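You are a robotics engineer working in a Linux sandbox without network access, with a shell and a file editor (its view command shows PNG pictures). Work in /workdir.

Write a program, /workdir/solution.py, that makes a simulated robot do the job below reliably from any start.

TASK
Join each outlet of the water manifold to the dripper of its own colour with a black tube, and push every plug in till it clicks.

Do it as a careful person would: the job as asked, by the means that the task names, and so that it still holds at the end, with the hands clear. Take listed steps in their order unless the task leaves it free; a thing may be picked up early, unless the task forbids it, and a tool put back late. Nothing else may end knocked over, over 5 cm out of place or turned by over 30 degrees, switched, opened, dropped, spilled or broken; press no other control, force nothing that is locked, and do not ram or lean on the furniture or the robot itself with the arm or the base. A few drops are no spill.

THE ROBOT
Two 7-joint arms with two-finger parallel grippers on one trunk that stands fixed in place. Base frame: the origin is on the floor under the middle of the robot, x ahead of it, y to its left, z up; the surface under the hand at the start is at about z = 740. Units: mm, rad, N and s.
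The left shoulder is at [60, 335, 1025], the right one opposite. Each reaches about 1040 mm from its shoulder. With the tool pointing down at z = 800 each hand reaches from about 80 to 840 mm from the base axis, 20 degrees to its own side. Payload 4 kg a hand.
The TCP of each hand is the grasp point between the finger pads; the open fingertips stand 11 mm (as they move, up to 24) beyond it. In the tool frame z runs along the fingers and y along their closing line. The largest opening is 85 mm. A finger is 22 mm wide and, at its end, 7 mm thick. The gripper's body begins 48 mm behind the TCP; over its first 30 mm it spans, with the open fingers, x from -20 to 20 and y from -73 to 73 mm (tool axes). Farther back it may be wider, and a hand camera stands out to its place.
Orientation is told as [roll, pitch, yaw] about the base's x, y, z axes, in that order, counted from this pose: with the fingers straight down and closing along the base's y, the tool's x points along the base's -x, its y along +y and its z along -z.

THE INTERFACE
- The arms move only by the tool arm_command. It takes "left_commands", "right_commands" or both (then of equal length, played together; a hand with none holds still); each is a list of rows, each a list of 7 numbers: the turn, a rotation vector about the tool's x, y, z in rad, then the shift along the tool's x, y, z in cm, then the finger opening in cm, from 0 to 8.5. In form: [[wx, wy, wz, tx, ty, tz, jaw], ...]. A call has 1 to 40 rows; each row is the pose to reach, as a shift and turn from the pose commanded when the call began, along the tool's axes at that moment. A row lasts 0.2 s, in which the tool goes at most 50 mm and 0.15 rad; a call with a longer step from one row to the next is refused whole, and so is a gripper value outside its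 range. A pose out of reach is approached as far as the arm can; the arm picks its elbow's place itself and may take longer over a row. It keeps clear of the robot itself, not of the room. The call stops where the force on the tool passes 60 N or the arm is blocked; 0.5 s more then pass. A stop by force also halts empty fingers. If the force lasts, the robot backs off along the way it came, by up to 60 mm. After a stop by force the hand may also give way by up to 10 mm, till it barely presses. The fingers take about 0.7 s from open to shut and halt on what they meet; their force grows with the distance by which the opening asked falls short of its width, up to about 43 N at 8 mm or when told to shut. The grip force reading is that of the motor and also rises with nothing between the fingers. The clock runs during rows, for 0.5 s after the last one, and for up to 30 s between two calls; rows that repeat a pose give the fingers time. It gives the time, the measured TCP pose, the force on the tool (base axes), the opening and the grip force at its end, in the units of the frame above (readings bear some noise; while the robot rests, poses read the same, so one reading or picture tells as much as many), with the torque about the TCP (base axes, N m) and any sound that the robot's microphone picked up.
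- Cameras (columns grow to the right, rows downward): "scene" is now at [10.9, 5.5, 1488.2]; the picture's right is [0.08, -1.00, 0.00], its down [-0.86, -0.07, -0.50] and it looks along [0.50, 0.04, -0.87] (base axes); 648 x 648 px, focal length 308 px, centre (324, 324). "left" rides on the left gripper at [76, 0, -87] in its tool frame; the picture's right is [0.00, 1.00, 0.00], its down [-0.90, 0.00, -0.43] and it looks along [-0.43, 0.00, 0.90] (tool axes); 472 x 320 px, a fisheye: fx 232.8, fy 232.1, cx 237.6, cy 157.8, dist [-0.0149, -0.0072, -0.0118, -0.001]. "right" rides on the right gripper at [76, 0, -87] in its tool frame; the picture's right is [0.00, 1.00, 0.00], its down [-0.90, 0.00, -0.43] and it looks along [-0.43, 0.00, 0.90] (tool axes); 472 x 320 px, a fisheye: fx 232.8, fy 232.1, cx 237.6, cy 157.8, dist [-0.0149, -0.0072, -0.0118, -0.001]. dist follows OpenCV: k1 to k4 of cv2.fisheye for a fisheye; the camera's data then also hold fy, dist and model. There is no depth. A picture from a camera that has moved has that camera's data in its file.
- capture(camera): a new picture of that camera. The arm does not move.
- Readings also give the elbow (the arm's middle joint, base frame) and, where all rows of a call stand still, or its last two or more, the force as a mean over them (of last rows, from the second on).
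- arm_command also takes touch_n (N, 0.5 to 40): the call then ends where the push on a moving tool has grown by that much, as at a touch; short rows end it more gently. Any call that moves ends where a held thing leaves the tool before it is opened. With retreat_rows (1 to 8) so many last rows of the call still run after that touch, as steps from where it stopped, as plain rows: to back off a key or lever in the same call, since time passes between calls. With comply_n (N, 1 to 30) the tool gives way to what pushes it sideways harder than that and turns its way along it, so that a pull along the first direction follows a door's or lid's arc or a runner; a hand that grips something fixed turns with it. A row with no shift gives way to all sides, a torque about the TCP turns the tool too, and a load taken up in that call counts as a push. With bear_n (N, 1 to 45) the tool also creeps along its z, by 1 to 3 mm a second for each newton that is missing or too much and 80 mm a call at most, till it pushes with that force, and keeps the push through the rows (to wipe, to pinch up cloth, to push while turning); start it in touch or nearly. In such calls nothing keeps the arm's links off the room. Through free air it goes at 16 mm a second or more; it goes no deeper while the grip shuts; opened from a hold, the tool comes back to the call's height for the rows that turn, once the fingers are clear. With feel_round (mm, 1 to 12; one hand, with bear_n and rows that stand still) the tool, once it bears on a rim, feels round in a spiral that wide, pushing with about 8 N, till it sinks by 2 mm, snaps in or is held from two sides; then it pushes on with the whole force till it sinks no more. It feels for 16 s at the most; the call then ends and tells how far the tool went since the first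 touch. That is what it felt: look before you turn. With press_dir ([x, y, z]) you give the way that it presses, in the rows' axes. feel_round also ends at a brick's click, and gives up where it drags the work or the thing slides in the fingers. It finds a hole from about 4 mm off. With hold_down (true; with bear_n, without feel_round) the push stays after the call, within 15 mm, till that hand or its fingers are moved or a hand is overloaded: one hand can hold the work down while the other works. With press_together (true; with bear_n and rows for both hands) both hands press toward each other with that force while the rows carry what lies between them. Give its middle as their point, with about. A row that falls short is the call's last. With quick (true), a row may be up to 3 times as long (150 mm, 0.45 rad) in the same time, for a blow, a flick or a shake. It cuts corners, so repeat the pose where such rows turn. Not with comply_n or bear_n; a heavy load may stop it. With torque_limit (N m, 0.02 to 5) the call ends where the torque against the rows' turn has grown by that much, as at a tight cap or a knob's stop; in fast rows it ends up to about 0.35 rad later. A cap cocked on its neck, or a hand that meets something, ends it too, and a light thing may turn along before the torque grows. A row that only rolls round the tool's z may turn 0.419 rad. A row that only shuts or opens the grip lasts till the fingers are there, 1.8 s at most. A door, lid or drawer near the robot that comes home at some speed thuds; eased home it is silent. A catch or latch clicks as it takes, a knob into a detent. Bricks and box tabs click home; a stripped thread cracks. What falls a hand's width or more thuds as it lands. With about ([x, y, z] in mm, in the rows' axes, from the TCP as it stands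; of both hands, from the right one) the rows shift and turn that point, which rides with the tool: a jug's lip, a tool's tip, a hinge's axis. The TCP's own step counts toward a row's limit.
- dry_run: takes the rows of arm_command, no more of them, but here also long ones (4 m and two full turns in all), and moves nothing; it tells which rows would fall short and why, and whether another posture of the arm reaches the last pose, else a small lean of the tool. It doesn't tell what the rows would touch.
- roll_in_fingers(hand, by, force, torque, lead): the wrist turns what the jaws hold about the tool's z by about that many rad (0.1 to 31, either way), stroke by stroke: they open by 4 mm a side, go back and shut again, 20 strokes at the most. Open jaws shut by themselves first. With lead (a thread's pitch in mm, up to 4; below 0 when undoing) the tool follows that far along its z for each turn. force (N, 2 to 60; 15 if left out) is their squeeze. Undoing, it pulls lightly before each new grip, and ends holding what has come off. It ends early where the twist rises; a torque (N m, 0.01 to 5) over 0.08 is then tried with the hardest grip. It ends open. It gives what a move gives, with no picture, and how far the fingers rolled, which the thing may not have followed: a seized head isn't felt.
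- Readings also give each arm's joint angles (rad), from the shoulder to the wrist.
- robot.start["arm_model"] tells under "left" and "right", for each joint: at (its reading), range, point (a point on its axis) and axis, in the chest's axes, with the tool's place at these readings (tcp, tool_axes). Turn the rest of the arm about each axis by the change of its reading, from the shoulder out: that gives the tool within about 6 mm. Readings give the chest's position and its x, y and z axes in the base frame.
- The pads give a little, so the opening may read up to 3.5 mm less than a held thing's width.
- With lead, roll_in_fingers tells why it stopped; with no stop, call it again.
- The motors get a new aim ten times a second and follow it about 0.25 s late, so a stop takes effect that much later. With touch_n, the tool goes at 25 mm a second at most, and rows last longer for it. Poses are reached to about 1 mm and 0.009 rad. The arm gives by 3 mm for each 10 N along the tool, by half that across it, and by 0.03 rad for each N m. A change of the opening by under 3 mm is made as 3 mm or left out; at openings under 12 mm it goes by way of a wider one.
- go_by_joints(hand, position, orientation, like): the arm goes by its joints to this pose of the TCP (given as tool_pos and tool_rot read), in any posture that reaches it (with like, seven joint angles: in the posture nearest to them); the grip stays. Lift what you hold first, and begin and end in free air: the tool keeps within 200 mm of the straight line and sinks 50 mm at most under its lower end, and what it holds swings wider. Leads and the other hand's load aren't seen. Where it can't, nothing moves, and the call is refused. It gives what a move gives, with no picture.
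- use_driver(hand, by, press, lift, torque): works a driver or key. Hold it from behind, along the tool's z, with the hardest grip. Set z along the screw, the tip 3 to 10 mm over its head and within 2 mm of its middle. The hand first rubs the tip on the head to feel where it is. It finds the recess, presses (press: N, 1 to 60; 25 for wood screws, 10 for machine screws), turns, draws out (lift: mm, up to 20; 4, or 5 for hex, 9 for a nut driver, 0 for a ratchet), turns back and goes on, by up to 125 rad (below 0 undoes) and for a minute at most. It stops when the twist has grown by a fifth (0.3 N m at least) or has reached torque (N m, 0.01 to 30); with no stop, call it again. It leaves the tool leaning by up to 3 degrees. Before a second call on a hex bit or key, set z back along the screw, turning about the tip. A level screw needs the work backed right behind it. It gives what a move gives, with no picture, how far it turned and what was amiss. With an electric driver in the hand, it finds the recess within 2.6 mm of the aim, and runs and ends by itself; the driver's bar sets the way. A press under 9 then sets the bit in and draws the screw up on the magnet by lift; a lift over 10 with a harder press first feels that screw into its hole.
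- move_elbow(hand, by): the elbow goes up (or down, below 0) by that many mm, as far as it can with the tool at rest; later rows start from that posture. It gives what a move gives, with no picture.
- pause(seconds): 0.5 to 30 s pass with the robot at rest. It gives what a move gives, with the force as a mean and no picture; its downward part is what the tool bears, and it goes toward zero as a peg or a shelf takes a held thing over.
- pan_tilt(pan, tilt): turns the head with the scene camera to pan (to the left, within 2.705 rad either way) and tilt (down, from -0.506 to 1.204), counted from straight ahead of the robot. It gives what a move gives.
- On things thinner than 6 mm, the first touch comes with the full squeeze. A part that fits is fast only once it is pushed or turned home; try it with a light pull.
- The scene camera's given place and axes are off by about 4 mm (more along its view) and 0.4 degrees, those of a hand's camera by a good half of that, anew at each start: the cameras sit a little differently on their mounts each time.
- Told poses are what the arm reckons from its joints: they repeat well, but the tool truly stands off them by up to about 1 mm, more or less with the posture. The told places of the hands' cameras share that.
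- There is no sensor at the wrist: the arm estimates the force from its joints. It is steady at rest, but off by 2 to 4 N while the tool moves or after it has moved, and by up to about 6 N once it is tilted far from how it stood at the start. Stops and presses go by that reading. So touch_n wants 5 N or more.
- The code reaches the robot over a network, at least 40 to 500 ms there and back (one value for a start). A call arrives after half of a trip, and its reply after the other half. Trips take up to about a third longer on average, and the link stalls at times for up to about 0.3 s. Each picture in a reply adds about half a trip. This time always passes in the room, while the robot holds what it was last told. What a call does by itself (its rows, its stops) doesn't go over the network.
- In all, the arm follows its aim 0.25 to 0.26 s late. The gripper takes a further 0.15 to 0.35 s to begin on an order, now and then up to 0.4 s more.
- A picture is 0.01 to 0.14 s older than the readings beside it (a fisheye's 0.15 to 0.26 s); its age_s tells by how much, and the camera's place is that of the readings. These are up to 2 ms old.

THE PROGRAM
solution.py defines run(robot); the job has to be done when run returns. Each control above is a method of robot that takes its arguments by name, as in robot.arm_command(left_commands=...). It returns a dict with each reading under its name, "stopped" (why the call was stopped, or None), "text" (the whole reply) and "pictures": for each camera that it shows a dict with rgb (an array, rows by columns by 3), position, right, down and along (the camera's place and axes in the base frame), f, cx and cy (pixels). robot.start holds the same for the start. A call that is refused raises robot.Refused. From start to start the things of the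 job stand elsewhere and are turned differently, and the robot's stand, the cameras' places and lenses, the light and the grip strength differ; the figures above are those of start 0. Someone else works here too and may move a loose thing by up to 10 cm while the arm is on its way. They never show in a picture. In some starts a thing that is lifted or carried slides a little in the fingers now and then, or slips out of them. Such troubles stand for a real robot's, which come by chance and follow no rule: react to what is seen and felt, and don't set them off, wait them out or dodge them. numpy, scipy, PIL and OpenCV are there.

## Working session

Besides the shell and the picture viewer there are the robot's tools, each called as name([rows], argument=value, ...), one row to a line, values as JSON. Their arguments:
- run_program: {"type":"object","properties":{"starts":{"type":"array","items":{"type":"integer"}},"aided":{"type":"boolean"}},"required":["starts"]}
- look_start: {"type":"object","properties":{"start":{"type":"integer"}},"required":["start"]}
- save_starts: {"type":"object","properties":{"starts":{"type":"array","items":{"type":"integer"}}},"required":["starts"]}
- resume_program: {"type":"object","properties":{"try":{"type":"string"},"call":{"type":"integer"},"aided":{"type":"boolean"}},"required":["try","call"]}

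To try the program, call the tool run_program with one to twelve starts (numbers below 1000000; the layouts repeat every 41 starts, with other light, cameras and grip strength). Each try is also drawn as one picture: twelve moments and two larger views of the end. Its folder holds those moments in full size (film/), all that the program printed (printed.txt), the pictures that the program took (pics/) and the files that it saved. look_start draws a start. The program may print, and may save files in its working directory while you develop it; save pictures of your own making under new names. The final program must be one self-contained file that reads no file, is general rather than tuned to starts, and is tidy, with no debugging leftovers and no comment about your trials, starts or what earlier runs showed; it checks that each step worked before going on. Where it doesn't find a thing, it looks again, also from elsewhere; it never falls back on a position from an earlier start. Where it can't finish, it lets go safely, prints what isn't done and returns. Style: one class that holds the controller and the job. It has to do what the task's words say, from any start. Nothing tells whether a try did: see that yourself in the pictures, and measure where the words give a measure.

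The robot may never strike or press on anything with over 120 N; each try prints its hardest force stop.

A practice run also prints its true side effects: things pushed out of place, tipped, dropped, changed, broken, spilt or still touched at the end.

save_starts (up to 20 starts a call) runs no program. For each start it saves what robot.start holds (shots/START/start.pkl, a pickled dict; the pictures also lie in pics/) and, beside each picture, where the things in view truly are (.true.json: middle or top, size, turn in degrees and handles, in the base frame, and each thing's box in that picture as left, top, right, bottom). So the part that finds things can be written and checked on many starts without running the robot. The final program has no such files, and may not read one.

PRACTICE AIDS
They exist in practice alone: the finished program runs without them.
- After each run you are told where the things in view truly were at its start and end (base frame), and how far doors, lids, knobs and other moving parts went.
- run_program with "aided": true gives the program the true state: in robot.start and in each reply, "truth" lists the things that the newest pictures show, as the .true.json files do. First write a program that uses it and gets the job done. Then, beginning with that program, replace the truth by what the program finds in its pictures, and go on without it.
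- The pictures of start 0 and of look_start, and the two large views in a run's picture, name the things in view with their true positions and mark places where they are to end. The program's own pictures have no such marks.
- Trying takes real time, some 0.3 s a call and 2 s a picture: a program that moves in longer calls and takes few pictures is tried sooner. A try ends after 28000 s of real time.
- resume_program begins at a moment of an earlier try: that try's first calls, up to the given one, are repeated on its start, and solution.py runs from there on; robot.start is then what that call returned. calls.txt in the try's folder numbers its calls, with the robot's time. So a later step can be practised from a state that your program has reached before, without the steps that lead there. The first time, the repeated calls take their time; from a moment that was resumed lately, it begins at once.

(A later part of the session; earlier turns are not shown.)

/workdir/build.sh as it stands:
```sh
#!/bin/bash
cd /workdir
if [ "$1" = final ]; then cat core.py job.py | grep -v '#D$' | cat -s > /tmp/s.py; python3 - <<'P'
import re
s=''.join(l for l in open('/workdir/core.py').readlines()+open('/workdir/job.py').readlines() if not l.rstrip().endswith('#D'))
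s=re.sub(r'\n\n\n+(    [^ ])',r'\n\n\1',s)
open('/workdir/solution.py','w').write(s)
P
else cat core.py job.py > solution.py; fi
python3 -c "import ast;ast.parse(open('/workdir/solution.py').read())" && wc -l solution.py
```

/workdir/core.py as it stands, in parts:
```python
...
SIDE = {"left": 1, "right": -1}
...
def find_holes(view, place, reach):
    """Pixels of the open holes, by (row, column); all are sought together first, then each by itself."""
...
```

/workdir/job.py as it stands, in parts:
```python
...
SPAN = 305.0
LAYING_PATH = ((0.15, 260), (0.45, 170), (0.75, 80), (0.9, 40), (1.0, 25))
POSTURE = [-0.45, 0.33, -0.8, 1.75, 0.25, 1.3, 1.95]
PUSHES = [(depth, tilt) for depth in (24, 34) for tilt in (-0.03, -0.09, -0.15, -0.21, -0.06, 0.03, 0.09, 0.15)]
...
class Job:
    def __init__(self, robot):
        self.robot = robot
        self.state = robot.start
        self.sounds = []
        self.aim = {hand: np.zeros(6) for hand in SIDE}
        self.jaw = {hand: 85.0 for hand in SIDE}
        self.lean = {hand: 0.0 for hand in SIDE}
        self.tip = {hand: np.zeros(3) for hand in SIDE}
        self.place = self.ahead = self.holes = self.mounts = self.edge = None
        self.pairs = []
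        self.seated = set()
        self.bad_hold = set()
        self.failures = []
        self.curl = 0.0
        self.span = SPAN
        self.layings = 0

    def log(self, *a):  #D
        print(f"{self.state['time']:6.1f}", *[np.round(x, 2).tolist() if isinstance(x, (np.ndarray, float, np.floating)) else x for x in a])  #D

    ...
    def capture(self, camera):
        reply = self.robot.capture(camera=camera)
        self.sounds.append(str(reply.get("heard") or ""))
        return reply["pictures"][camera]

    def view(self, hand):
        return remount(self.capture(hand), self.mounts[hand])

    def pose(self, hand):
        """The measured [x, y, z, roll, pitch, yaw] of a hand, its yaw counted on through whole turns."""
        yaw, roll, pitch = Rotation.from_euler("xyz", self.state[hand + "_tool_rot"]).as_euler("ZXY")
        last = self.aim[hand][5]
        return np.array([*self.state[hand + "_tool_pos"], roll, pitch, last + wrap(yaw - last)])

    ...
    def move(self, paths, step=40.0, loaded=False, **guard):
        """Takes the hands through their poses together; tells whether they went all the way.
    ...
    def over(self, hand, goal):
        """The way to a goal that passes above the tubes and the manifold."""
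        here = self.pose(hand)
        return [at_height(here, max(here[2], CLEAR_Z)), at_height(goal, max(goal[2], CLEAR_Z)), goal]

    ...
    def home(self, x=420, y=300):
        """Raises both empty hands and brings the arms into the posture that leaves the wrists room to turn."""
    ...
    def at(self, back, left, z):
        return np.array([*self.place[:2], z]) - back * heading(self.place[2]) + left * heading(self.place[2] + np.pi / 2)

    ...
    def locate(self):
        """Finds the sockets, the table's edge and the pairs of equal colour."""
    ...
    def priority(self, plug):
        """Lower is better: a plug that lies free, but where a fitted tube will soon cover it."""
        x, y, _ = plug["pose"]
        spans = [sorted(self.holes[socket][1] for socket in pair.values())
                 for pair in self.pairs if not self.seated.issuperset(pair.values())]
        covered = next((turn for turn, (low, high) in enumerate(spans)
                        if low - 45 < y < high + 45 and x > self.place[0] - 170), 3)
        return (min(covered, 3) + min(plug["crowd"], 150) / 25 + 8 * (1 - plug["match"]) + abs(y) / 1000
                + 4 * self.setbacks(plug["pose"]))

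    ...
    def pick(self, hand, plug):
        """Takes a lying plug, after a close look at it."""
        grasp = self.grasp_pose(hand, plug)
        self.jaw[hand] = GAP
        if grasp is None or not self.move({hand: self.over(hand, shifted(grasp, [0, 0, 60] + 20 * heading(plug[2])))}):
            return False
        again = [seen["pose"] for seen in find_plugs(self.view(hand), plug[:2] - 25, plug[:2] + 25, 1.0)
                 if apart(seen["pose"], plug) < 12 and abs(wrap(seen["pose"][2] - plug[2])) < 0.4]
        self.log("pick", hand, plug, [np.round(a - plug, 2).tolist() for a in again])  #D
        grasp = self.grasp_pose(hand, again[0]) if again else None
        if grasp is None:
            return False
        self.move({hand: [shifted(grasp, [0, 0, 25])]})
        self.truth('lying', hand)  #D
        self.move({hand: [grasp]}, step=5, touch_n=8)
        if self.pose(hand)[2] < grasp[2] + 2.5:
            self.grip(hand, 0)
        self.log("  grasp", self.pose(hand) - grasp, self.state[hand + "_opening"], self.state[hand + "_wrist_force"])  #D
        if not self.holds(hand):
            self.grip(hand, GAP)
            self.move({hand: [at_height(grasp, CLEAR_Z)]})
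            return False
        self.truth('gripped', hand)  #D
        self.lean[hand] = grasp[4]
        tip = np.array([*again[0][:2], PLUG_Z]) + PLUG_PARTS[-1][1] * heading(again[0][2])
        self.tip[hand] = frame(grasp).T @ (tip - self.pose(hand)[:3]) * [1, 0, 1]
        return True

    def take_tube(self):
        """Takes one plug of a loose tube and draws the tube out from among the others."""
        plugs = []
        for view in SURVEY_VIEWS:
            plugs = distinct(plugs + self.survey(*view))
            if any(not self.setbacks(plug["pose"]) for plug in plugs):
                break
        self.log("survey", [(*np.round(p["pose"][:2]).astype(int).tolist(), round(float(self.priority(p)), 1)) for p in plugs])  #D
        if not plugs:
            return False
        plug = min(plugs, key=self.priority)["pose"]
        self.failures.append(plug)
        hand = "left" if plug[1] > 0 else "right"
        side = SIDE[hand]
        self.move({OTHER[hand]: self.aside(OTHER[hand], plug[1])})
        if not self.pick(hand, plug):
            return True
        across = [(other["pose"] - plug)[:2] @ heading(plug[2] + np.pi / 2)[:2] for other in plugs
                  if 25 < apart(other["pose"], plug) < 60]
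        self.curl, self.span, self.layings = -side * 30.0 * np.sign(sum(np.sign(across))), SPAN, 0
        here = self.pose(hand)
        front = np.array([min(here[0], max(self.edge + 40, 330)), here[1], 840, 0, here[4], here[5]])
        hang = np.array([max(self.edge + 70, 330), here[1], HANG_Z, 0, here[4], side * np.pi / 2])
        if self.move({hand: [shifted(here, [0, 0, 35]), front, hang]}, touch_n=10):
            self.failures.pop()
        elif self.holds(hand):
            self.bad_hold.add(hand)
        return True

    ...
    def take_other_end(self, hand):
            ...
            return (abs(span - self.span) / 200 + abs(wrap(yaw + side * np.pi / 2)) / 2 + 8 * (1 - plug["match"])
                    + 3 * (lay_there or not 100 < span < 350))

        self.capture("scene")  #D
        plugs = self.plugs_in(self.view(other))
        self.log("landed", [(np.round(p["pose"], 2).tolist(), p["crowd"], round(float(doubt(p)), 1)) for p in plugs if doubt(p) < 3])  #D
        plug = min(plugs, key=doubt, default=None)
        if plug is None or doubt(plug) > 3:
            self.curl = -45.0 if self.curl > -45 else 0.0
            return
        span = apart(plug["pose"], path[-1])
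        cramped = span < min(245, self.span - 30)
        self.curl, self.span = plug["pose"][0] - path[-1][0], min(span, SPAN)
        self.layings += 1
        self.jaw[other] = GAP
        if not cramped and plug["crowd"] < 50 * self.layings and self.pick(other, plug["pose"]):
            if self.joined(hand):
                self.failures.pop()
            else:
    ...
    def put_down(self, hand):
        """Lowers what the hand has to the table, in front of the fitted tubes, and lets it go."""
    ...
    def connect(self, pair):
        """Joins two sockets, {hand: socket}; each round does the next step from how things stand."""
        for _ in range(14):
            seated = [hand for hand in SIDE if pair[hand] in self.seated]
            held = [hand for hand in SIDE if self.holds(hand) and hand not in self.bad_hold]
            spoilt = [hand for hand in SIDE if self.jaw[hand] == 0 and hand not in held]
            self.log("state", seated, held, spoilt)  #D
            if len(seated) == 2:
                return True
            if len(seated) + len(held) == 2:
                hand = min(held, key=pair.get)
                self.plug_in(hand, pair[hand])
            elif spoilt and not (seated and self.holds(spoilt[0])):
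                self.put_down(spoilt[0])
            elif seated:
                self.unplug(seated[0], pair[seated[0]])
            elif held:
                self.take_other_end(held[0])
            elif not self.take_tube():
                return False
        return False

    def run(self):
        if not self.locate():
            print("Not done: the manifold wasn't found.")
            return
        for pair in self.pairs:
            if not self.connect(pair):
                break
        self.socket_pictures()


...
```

```bash
cd /workdir && cat runs/018_start9/printed.txt | cut -c1-220
```

```text
   4.1 home left [420.3, 300.5, 1019.5, -0.0, 0.0, 0.8] [-0.572, 0.239, -0.796, 1.754, 0.176, 1.22, 2.068]
   7.4 home right [419.8, -300.1, 1020.5, 0.0, -0.0, -0.8] [-0.571, 0.237, -0.801, 1.752, 0.183, 1.225, 2.061]
  16.4 place [604.98, -105.4, -0.0] 41 [8, 10, 7, 6, 5, 5]
  16.4 edge 337.98 pairs [[(1, 0), (0, 1)], [(1, 1), (0, 3)], [(1, 3), (0, 5)], [(0, 4), (1, 5)], [(0, 2), (1, 4)], [(0, 0), (1, 2)]]
  16.4 state [] [] []
  23.0 survey [(512, -159, 1.3), (507, -10, 0.1), (529, 39, 0.2), (513, -354, 3.6), (507, -117, 1.3), (385, -344, 3.7), (396, 175, 3.6), (510, -52, 1.4), (377, -303, 3.8), (420, 209, 3.8), (525, 81, -16.2), (516, -312, 6
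  37.0 pick left [525.21, 80.68, 3.23] [[-1.21, -0.92, -0.02]]
  38.3   TRUTH lying left [-4.92, -1.2, 43.7] 747.0 tilt 90 [-0.0, 0.0]
  40.3   grasp [0.11, -0.47, 2.5, -0.0, 0.0, -0.0] 30.4 [0.2, 1.1, 3.3]
  42.7 state [] [] []
  49.0 survey [(507, -10, 0.1), (529, 39, 0.2), (512, -159, 1.3), (514, -354, 3.6), (507, -117, 1.3), (511, -52, 1.4), (396, 175, 3.5), (385, -344, 3.7), (377, -303, 3.8), (419, 209, 3.8), (525, 80, -12.0), (516, -312, 6
  62.9 pick left [524.88, 80.39, 3.23] [[-0.69, -0.72, -0.03]]
  64.3   TRUTH lying left [-5.4, -1.54, 43.07] 747.0 tilt 90 [0.0, 0.0]
  66.2   grasp [0.52, 0.02, 2.6, 0.0, -0.0, -0.0] 30.4 [-0.5, -0.6, 3.6]
  68.5 state [] [] []
  74.8 survey [(507, -10, 0.1), (529, 39, 0.2), (508, -116, 1.3), (512, -158, 1.4), (514, -354, 3.6), (385, -343, 3.7), (511, -52, 1.4), (396, 175, 3.6), (378, -303, 3.8), (420, 209, 3.9), (525, 80, -8.4), (516, -312, 6.
  88.5 pick left [525.04, 80.2, 3.22] [[-1.32, -0.7, -0.02]]
  89.7   TRUTH lying left [-5.22, -1.32, 43.89] 747.0 tilt 90 [0.0, 0.0]
  93.2   grasp [0.99, 1.4, 3.3, -0.0, 0.0, -0.01] 14.8 [0.8, 1.9, 5.7]
  93.2   TRUTH gripped left [-3.72, -0.88, 20.99] 748.0 tilt 89 [-0.0, 0.0]
 113.7 state [] ['left'] []
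 120.1 spot [412.98, 0.0] 77.51 curl -30.0
 134.5 landed []
 134.5 state [] ['left'] []
 140.7 spot [412.98, -30.0] 76.32 curl -45.0
 154.9 landed []
 154.9 state [] ['left'] []
 161.4 spot [412.98, 30.0] 76.3 curl 0.0
 175.4 landed []
 175.4 state [] ['left'] []
 181.7 spot [412.98, -60.0] 75.17 curl -45.0
 196.5 landed []
 196.5 state [] ['left'] []
 203.5 spot [412.98, -90.0] 73.97 curl 0.0
 218.7 landed []
 218.7 state [] ['left'] []
 225.5 spot [412.98, -120.0] 72.78 curl -45.0
 241.1 landed [([392.91, 52.14, 3.66], 0.0, 2.5)]
 241.1 state [] ['left'] []
 248.5 spot [392.98, 50.0] 59.6 curl -65.07
 263.0 landed [([391.73, 96.24, 3.67], 0.0, 1.5)]
 270.7 pick right [391.73, 96.24, 3.67] []
 270.7 state [] ['left'] []
 281.1 spot [412.98, 0.0] 52.52 curl -66.32
 296.1 landed [([388.79, -15.22, 3.64], 0.0, 1.0), ([420.74, 208.58, 2.56], 45.0, 2.9)]
 304.2 pick right [388.79, -15.22, 3.64] [[-1.62, -1.56, 0.01]]
 305.4   TRUTH lying right [-4.49, -0.86, 40.4] 750.0 tilt 71 [0.0, 0.0]
 308.7   grasp [0.05, 0.25, 0.0, 0.0, 0.0, 0.0] 15.1 [0.7, -1.3, 1.4]
 308.7   TRUTH gripped right [-4.07, -0.12, 15.7] 750.0 tilt 72 [0.0, 0.0]
 312.3   TRUTH lifted right [-3.83, 0.21, 15.39] 905.0 tilt 72 [0.0, 0.0]
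 316.4   short right [478.15, -286.11, 920.05, 0.0, 0.0, -1.57] [0.45, 31.11, -0.45, 0.0, 0.01, 0.0] stopped in row 17 (right hand): the force on the tool changed by as much as [0.3, 2.1, 0.0] [-0.272, 0.496, -0.639, 1.7
 316.4   taut True 373.8 [0.3, 2.1, 0.0] [1.7, -2.2, -3.1]
 317.9   TRUTH after taut right [-4.14, -0.53, 15.52] 904.0 tilt 72 [0.0, -0.0]
 317.9   TRUTH after taut left [-4.29, -0.32, 20.96] 899.0 tilt 97 [-0.0, 0.01]
 317.9 state [] ['left', 'right'] []
 317.9 line up right (0, 1) [571.36, 4.9, 793.13, 0.2, 0.0, -0.0]
 325.8   TRUTH lined up right [-4.52, -0.02, 15.41] 778.0 tilt 72 [0.2, 0.0]
 328.9   push 24 -0.03 [3.67, 0.42, 0.03] [-32.6, -10.4, 12.4] 0.47 15.1
 341.5   feel [5.23, -0.28, 1.28] [0.18, 0.02, -0.0] [-0.9, -1.0, -0.3] stopped in row 2 (right hand): it sank and bears again, or is held from two sides; the commanded pose is now the measured one
 343.5   push 24 -0.03 [6.59, 0.07, -0.63] [-28.6, -9.5, 8.9] 0.31 14.8
 344.5   push 24 -0.09 [6.86, 0.13, -0.4] [-27.8, -9.2, 9.7] 0.31 14.8
 345.4   push 24 -0.15 [7.67, 0.08, -0.31] [-25.4, -8.2, 8.7] 0.49 14.8
 346.4   push 24 -0.21 [8.19, 0.34, -0.09] [-25.6, -10.0, 11.2] 0.39 14.8
 347.6   push 24 -0.06 [8.78, 0.7, -3.13] [-23.8, -6.8, 5.3] 0.16 14.8
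 348.5   push 24 0.03 [9.21, 1.01, -5.34] [-22.0, -3.7, 0.6] 0.07 14.8
 349.5   push 24 0.09 [9.06, 1.49, -6.57] [-21.9, -3.7, -2.3] 0.12 14.8
 350.5   push 24 0.15 [9.09, 1.62, -7.93] [-22.6, -4.4, -3.1] 0.25 14.8
 351.8 heard snap
 351.8   push 34 -0.03 [14.17, 1.43, -6.6] [-27.5, -6.7, 2.8] 0.79 14.8
 356.3 state ['right'] ['left'] []
 360.2 line up left (1, 0) [640.5, 84.59, 866.8, 0.0, 0.0, -0.0]
 365.6   TRUTH lined up left [-4.45, -0.18, 21.67] 845.0 tilt 97 [0.0, 0.01]
 368.8   push 24 -0.03 [8.99, -0.55, -3.47] [-28.9, 6.6, 1.2] 0.78 14.8
 369.7   push 24 -0.09 [10.13, -0.51, -1.96] [-27.5, 6.8, 2.8] 0.75 14.8
 370.7   push 24 -0.15 [10.92, -0.42, -0.71] [-24.5, 6.2, 4.7] 0.88 14.8
 371.6   push 24 -0.21 [11.46, -0.6, 0.44] [-25.3, 5.9, 7.6] 0.78 14.8
 372.8 heard snap
 372.8   push 24 -0.06 [15.36, -0.26, -0.92] [-15.3, 2.0, 1.8] 0.43 14.8
 376.5 state ['left', 'right'] [] []
 376.5 state [] [] []
 381.0 survey [(512, -159, 0.4), (507, -116, 0.3), (514, -354, 3.6), (397, 171, 3.5), (511, -53, 0.4), (377, -303, 3.7), (385, -344, 3.7), (416, 210, 3.7), (505, -11, 0.7), (516, -312, 5.2)]
 394.2 pick right [507.25, -116.15, 3.25] [[-0.25, -0.88, 0.03]]
 395.6   TRUTH lying right [-5.14, -1.03, 43.47] 747.0 tilt 90 [0.0, 0.01]
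 398.9   grasp [-0.26, -0.43, 0.5, 0.0, -0.0, -0.0] 14.8 [0.2, -0.7, 2.2]
 398.9   TRUTH gripped right [-4.63, -0.41, 19.21] 747.0 tilt 90 [0.0, -0.0]
 418.8 state [] ['right'] []
 424.9 spot [422.98, -150.0] 72.49 curl 30.0
 437.6 landed [([444.79, -149.16, 1.25], 0.0, 0.5), ([514.63, -353.4, 3.08], 0.0, 2.0), ([378.71, -302.59, 3.31], 0.0, 2.4), ([385.97, -343.58, 3.36], 0.0, 2.7), ([516.92, -311.71, 3.1], 0.0, 2.7)]
 442.9 pick left [444.79, -149.16, 1.25] [[-0.24, 1.27, 0.01]]
 444.1   TRUTH lying left [-3.95, 0.31, 43.49] 748.0 tilt 90 [0.0, 0.0]
 447.6   grasp [0.48, -0.15, -0.2, 0.0, 0.0, 0.0] 14.8 [1.1, -0.5, 0.3]
 447.6   TRUTH gripped left [-3.81, 0.64, 17.49] 748.0 tilt 90 [0.0, 0.0]
 449.8   TRUTH lifted left [-4.01, 0.35, 18.62] 902.0 tilt 90 [-0.01, -0.01]
 454.0   short left [393.64, -45.63, 920.07, -0.0, -0.0, 1.57] [-1.24, -28.37, -0.37, -0.0, 0.01, -0.0] stopped in row 18 (left hand): the force on the tool changed by as much as  [-0.7, -2.9, -0.2] [0.325, 0.888, -1.129
 454.0   taut True 376.7 [-0.7, -2.9, -0.2] [0.3, 1.6, -0.2]
 455.4   TRUTH after taut left [-4.17, 0.03, 18.83] 901.0 tilt 90 [0.0, -0.01]
 455.4   TRUTH after taut right [-4.24, -0.19, 18.39] 901.0 tilt 90 [0.0, 0.0]
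 455.4 state [] ['left', 'right'] []
 455.4 line up right (0, 3) [571.78, -147.2, 793.62, 0.2, 0.0, -0.0]
 463.3   TRUTH lined up right [-4.49, 0.71, 19.03] 775.0 tilt 90 [0.2, -0.0]
 466.4 heard snap
 466.4   push 24 -0.03 [11.58, 0.36, -1.3] [-21.0, -3.6, 6.6] 0.33 14.8
 470.7 state ['right'] ['left'] []
 474.6 line up left (1, 1) [641.53, 8.59, 863.3, 0.0, 0.0, -0.0]
 480.3   TRUTH lined up left [-3.4, 0.26, 17.0] 846.0 tilt 94 [0.0, 0.0]
 483.5   push 24 -0.03 [8.36, -0.61, -3.48] [-32.1, 8.5, 3.1] 0.54 14.8
 484.4   push 24 -0.09 [8.71, -0.59, -2.88] [-31.0, 8.3, 3.9] 0.56 14.8
 485.4   push 24 -0.15 [9.85, -0.6, -1.4] [-27.6, 8.2, 5.5] 0.7 14.8
 486.4   push 24 -0.21 [10.37, -0.4, -0.33] [-26.9, 8.5, 7.4] 0.82 14.8
 487.5 heard snap
 487.5   push 24 -0.06 [13.69, -0.51, -1.67] [-20.1, 7.5, 2.0] 0.34 14.8
 491.6 state ['left', 'right'] [] []
 491.6 state [] [] []
 495.9 survey [(514, -354, 3.6), (397, 171, 3.4), (385, -344, 3.7), (377, -303, 3.7), (417, 211, 3.8), (511, -52, 6.9), (505, -11, 9.9), (516, -311, 4.4)]
 508.7 pick left [396.84, 171.18, 2.5] [[-0.9, 0.87, -0.0]]
 509.9   TRUTH lying left [-5.1, 0.1, 43.5] 747.0 tilt 90 [0.0, 0.0]
 513.2   grasp [0.46, 0.25, 0.1, 0.0, 0.0, -0.0] 14.8 [0.4, 0.2, -1.5]
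 513.2   TRUTH gripped left [-4.38, -0.14, 18.79] 747.0 tilt 90 [0.0, 0.0]
 529.3 state [] ['left'] []
 535.1 spot [462.98, 140.0] 75.83 curl 30.0
 547.9 landed [([487.47, 157.63, 5.29], 0.0, 0.8)]
 552.9 pick right [487.47, 157.63, 5.29] [[-0.61, -0.64, 0.07]]
 554.4   TRUTH lying right [-4.99, 0.41, 42.32] 748.0 tilt 90 [-0.0, -0.0]
 557.6   grasp [1.33, -0.1, 0.4, 0.0, 0.0, -0.01] 14.8 [0.7, -0.2, 1.7]
 557.6   TRUTH gripped right [-3.46, -0.35, 18.09] 748.0 tilt 90 [0.0, 0.0]
 560.3   TRUTH lifted right [-3.53, 0.32, 18.41] 902.0 tilt 90 [-0.0, -0.0]
 564.5   short right [433.32, 35.86, 920.05, -0.0, -0.0, -1.57] [-0.22, 27.74, 0.45, 0.0, 0.0, -0.0] stopped in row 18 (right hand): the force on the tool changed by as much as [0.3, 1.8, -0.1] [0.579, 0.695, -0.419, 1.3
 564.5   taut True 376.8 [0.3, 1.8, -0.1] [0.5, -3.4, -2.3]
 565.9   TRUTH after taut right [-3.44, -0.5, 18.01] 901.0 tilt 92 [-0.0, -0.0]
 565.9   TRUTH after taut left [-4.84, 0.08, 18.09] 902.0 tilt 90 [-0.0, 0.0]
 565.9 state [] ['left', 'right'] []
 565.9 line up right (0, 5) [572.27, -299.18, 793.52, 0.2, 0.0, -0.0]
 573.9   TRUTH lined up right [-3.57, -0.12, 16.7] 777.0 tilt 94 [0.19, -0.0]
 577.0 heard snap
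 577.0   push 24 -0.03 [11.09, 0.44, -2.8] [-22.1, -0.3, 4.2] 0.43 14.8
 581.3 state ['right'] ['left'] []
 585.2 line up left (1, 3) [641.25, -135.41, 861.81, -0.44, 0.0, -0.0]
 590.5   TRUTH lined up left [-4.55, 0.73, 18.01] 845.0 tilt 90 [-0.44, -0.0]
 593.6 heard snap
 593.6   push 24 -0.03 [11.94, -0.63, -1.05] [-19.9, 8.4, 2.3] 0.4 14.8
 597.5 state ['left', 'right'] [] []
```

```bash
cd /workdir && cat mt.py && ls runs/018_start9/pics | head -80 && python3 mt.py 018_start9 scene
```

```text
import sys,glob
from lib import *
d=glob.glob(f'runs/{sys.argv[1]}*')[0]
ims=[]
if sys.argv[2]=='scene':
    fs=sorted(glob.glob(d+'/pics/*scene.png'))[2:]
    if len(sys.argv)>3: fs=[f for f in fs if int(sys.argv[3])<=int(f.split('/')[-1].split('_')[0])<=int(sys.argv[4])]
    for f in fs:
        im=cv2.resize(cv2.imread(f)[170:400,140:520],None,fx=1.6,fy=1.6,interpolation=cv2.INTER_CUBIC);cv2.putText(im,f.split('/')[-1][:-4],(3,14),0,.5,(0,255,255));ims.append(im)
    cols=3
else:
    fs=sorted(glob.glob(d+'/pics/*t.png'),key=lambda f:int(f.split('/')[-1].split('_')[0]))
    N=[]
    for a in sys.argv[2:]:
        N+=list(range(int(a.split('-')[0]),int(a.split('-')[-1])+1))
    for f in fs:
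        if int(f.split('/')[-1].split('_')[0]) in N:
            im=cv2.imread(f);cv2.putText(im,f.split('/')[-1][:-4],(3,14),0,.5,(0,255,255));ims.append(im)
    cols=min(4,len(ims))
cv2.imwrite('v/m.png',mont(ims,cols))
000_left.json
000_left.png
000_right.json
000_right.png
000_scene.json
000_scene.png
007_scene.json
007_scene.png
009_left.json
009_left.png
010_right.json
010_right.png
012_left.json
012_left.png
013_right.json
013_right.png
016_left.json
016_left.png
017_right.json
017_right.png
020_left.json
020_left.png
021_right.json
021_right.png
027_left.json
027_left.png
029_left.json
029_left.png
037_left.json
037_left.png
038_right.json
038_right.png
044_left.json
044_left.png
046_left.json
046_left.png
054_left.json
054_left.png
055_right.json
055_right.png
061_left.json
061_left.png
063_left.json
063_left.png
067_left.json
067_left.png
073_right.json
073_right.png
079_scene.json
079_scene.png
080_right.json
080_right.png
083_right.json
083_right.png
090_scene.json
090_scene.png
091_right.json
091_right.png
094_right.json
094_right.png
101_scene.json
101_scene.png
102_right.json
102_right.png
105_right.json
105_right.png
112_scene.json
112_scene.png
113_right.json
113_right.png
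116_right.json
116_right.png
122_scene.json
122_scene.png
123_right.json
123_right.png
126_right.json
126_right.png
132_scene.json
132_scene.png
```

View /workdir/v/m.png

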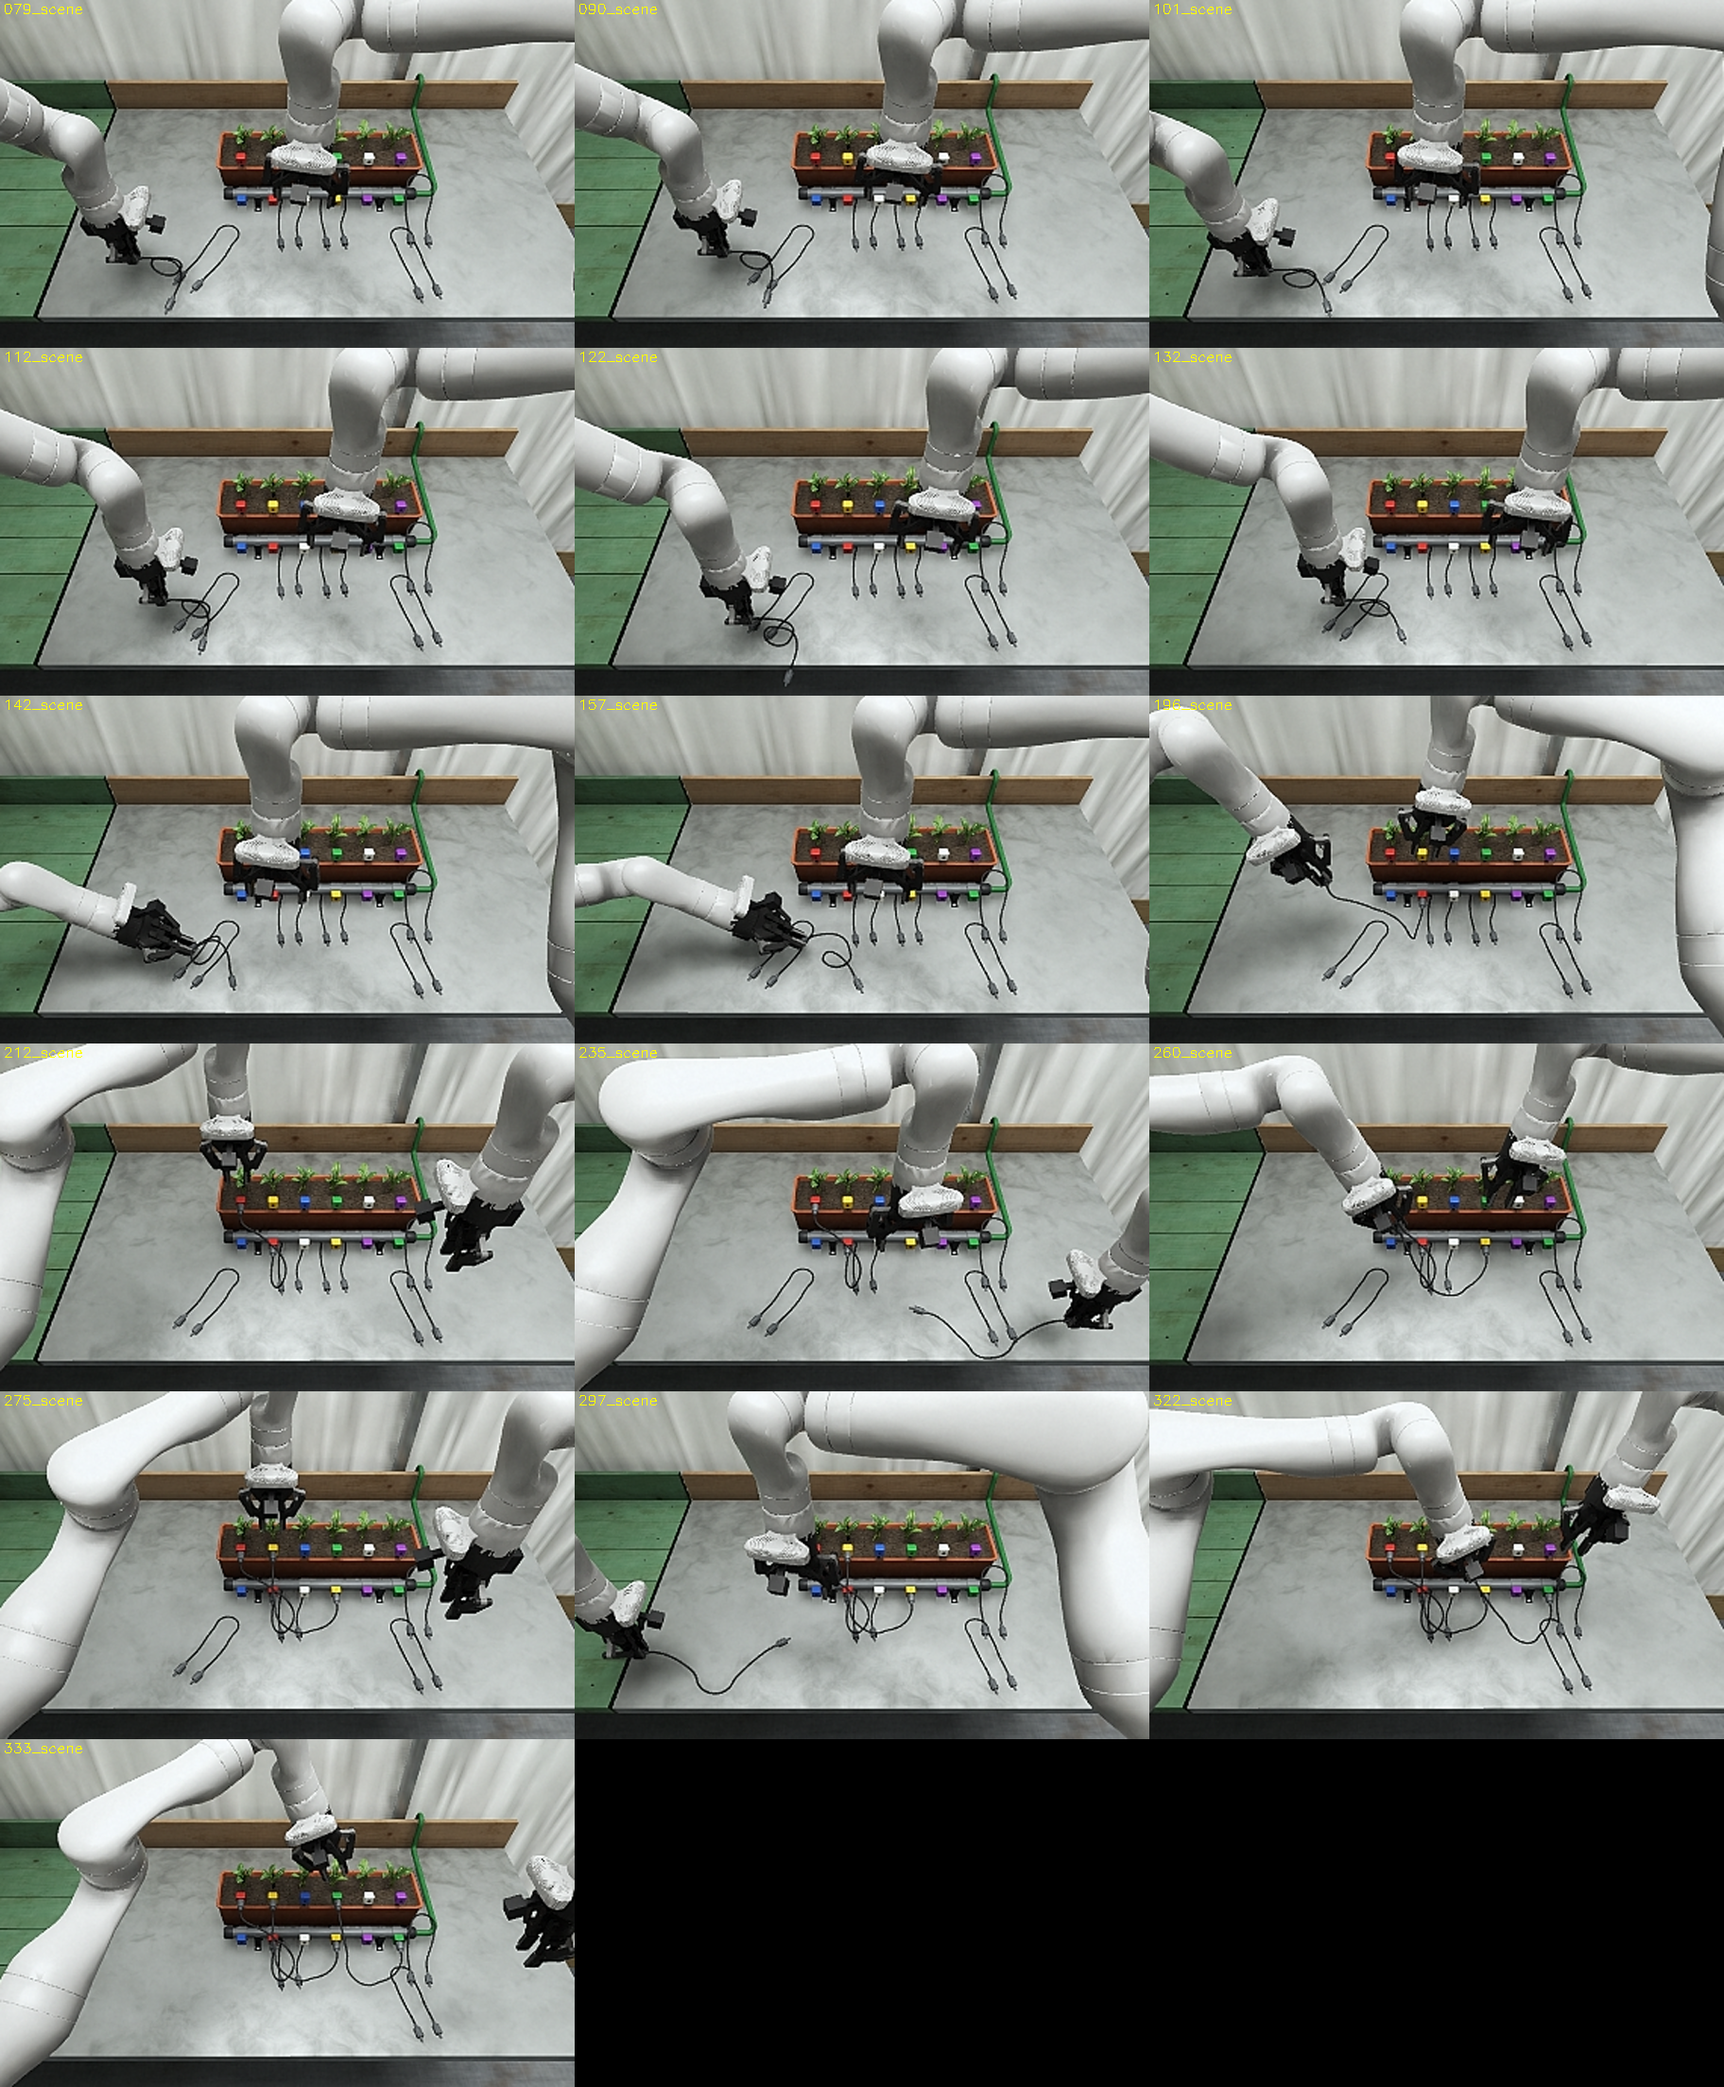

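```bash
cd /workdir && python3 mt.py 018_start9 80 91 102 113 123 133 143 147-150 158-163 && ls runs/018_start9/pics | sed -n 80,130p | grep png | tr '\n' ' '
```

```text
132_scene.png 133_right.png 136_right.png 142_scene.png 143_right.png 146_right.png 151_right.png 157_scene.png 158_right.png 161_right.png 163_right.png 166_right.png 169_right.png 172_right.png 173_left.png 177_right.png 178_right.png 196_scene.png 201_left.png 202_left.png 212_scene.png 214_left.png 215_right.png 219_right.png 221_right.png 225_right.png 
```

View /workdir/v/m.png

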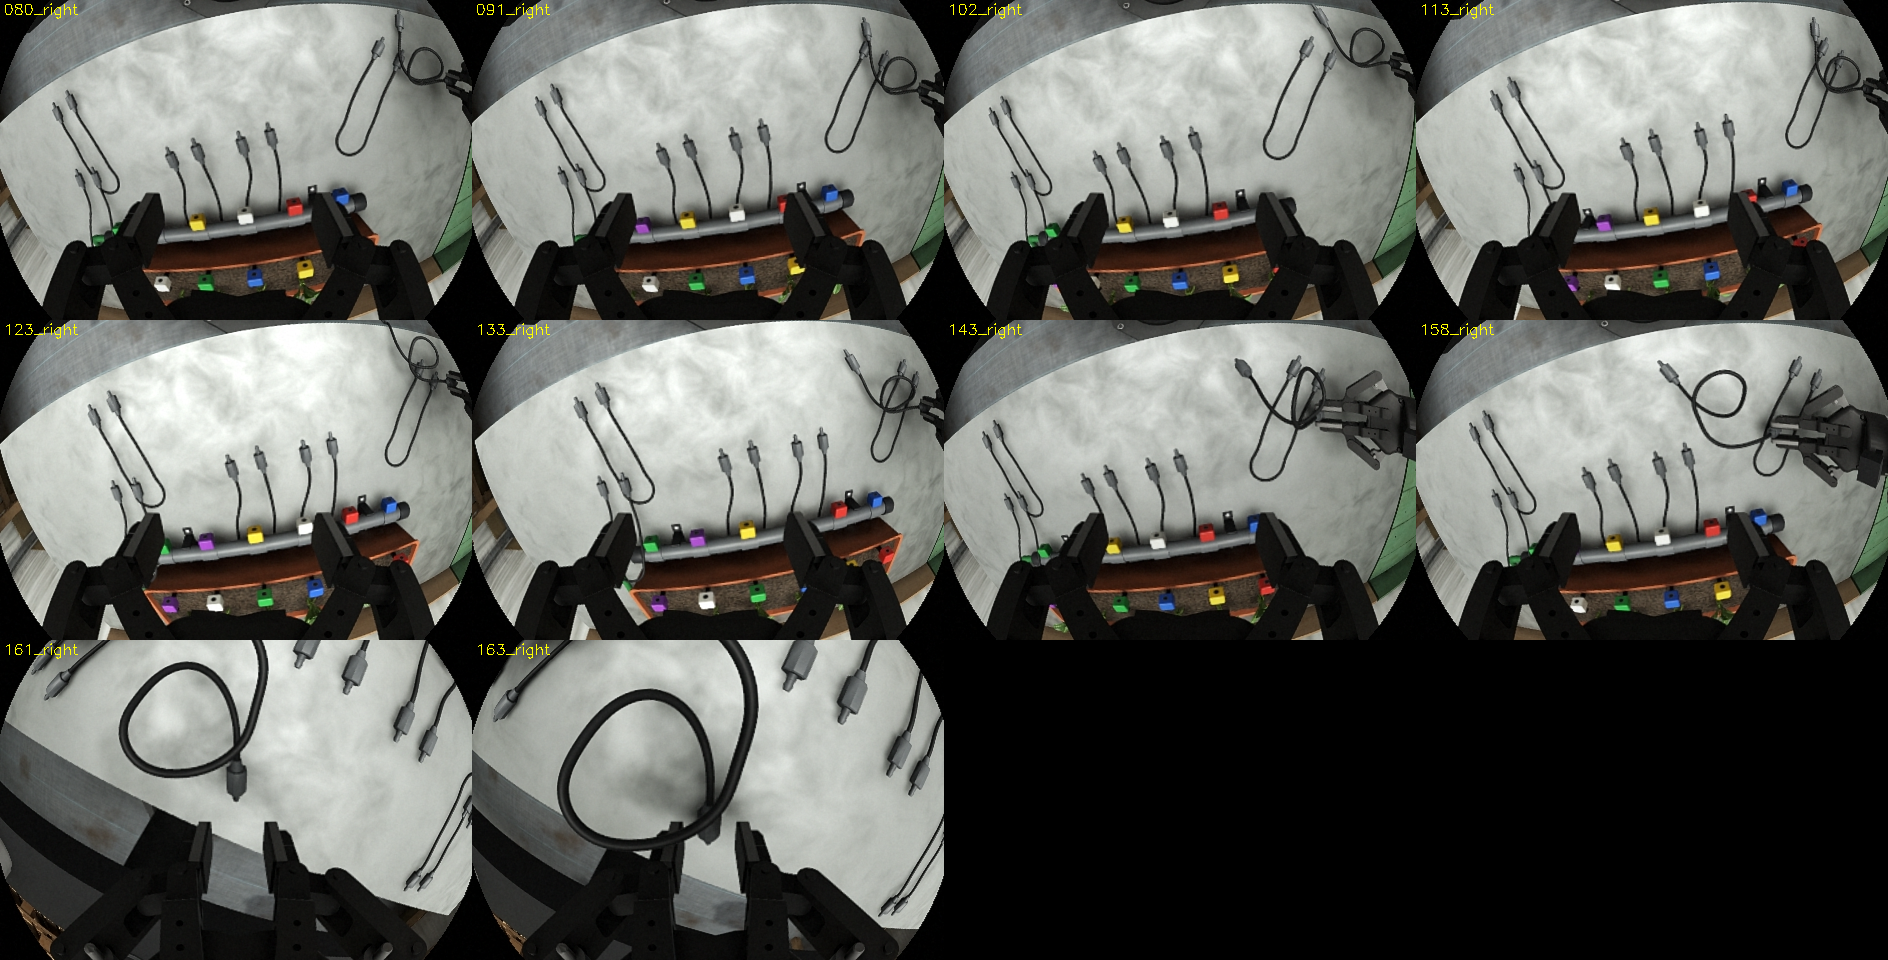

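```bash
cd /workdir && python3 - <<'P'
s=open('job.py').read()
s=s.replace('''        print(f"{self.state['time']:6.1f}", *[np.round(x, 2).tolist() if isinstance(x, (np.ndarray, float, np.floating)) else x for x in a])  #D''',
'''        print(f"{self.state['time']:6.1f}", *[np.round(x, 2).tolist() if isinstance(x, (np.ndarray, float, np.floating)) else x for x in a], file=open("log.txt", "a"))  #D''')
s=s.replace('''POSTURE = [''','''OTHER_LAYINGS = ((-60.0, 200.0), (-60.0, SPAN), (0.0, 200.0), (30.0, SPAN))
POSTURE = [''')
s=s.replace('''            self.curl = -45.0 if self.curl > -45 else 0.0
            return
''','''            self.curl, self.span = OTHER_LAYINGS[self.misses % len(OTHER_LAYINGS)]
            self.misses += 1
            return
''')
s=s.replace('''        self.layings = 0

''','''        self.layings = self.misses = 0

''')
s=s.replace('''        self.curl, self.span, self.layings = -side * 30.0 * np.sign(sum(np.sign(across))), SPAN, 0
''','''        self.curl, self.span = -side * 30.0 * np.sign(sum(np.sign(across))), SPAN
        self.layings = self.misses = 0
''')
s=s.replace('''        if self.pose(hand)[2] < grasp[2] + 2.5:''','''        if self.pose(hand)[2] < grasp[2] + 3:''')
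s=s.replace("for _ in range(14):","for _ in range(24):")
i=s.index("    def run(self):")
s=s[:i]+'''    def free_hands(self):
        for hand in SIDE:
            if self.jaw[hand] == 0:
                self.put_down(hand)
        self.jaw = {hand: 85.0 for hand in SIDE}
        self.home()

    def inspect(self):
        """Strikes the sockets that are seen to be open from the seated ones."""
        for out in (60, 150, 240):
            self.move({hand: self.over(hand, np.r_[self.at(150, (out if side > 0 else 300 - out) * side, 960), 0, 0, self.place[2]]) for hand, side in SIDE.items()})
            self.log("open", [sorted(find_holes(self.view(hand), self.place, 2)) for hand in SIDE])  #D

    def open_pairs(self):
        return [pair for pair in self.pairs if not self.seated.issuperset(pair.values())]

    def run(self):
        if not self.locate():
            print("Not done: the manifold wasn't found.")
            return
        for _ in range(2):
            for pair in self.open_pairs():
                if not self.connect(pair):
                    self.free_hands()
        self.inspect()
        self.free_hands()
        self.capture("scene")  #D
        for pair in self.open_pairs():
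            outlet, dripper = (column + 1 for _, column in sorted(pair.values()))
            print(f"Not done: outlet {outlet} isn't joined to dripper {dripper}, counted from the left.")
        print("time", self.state["time"], "seated", len(self.seated))  #D


def run(robot):
    Job(robot).run()
'''
s=s.replace('''        spans = [sorted(self.holes[socket][1] for socket in pair.values())
                 for pair in self.pairs if not self.seated.issuperset(pair.values())]
''','''        spans = [sorted(self.holes[socket][1] for socket in pair.values()) for pair in self.open_pairs()]
''')
open('job.py','w').write(s)
P
./build.sh
```

```text
839 solution.py
```

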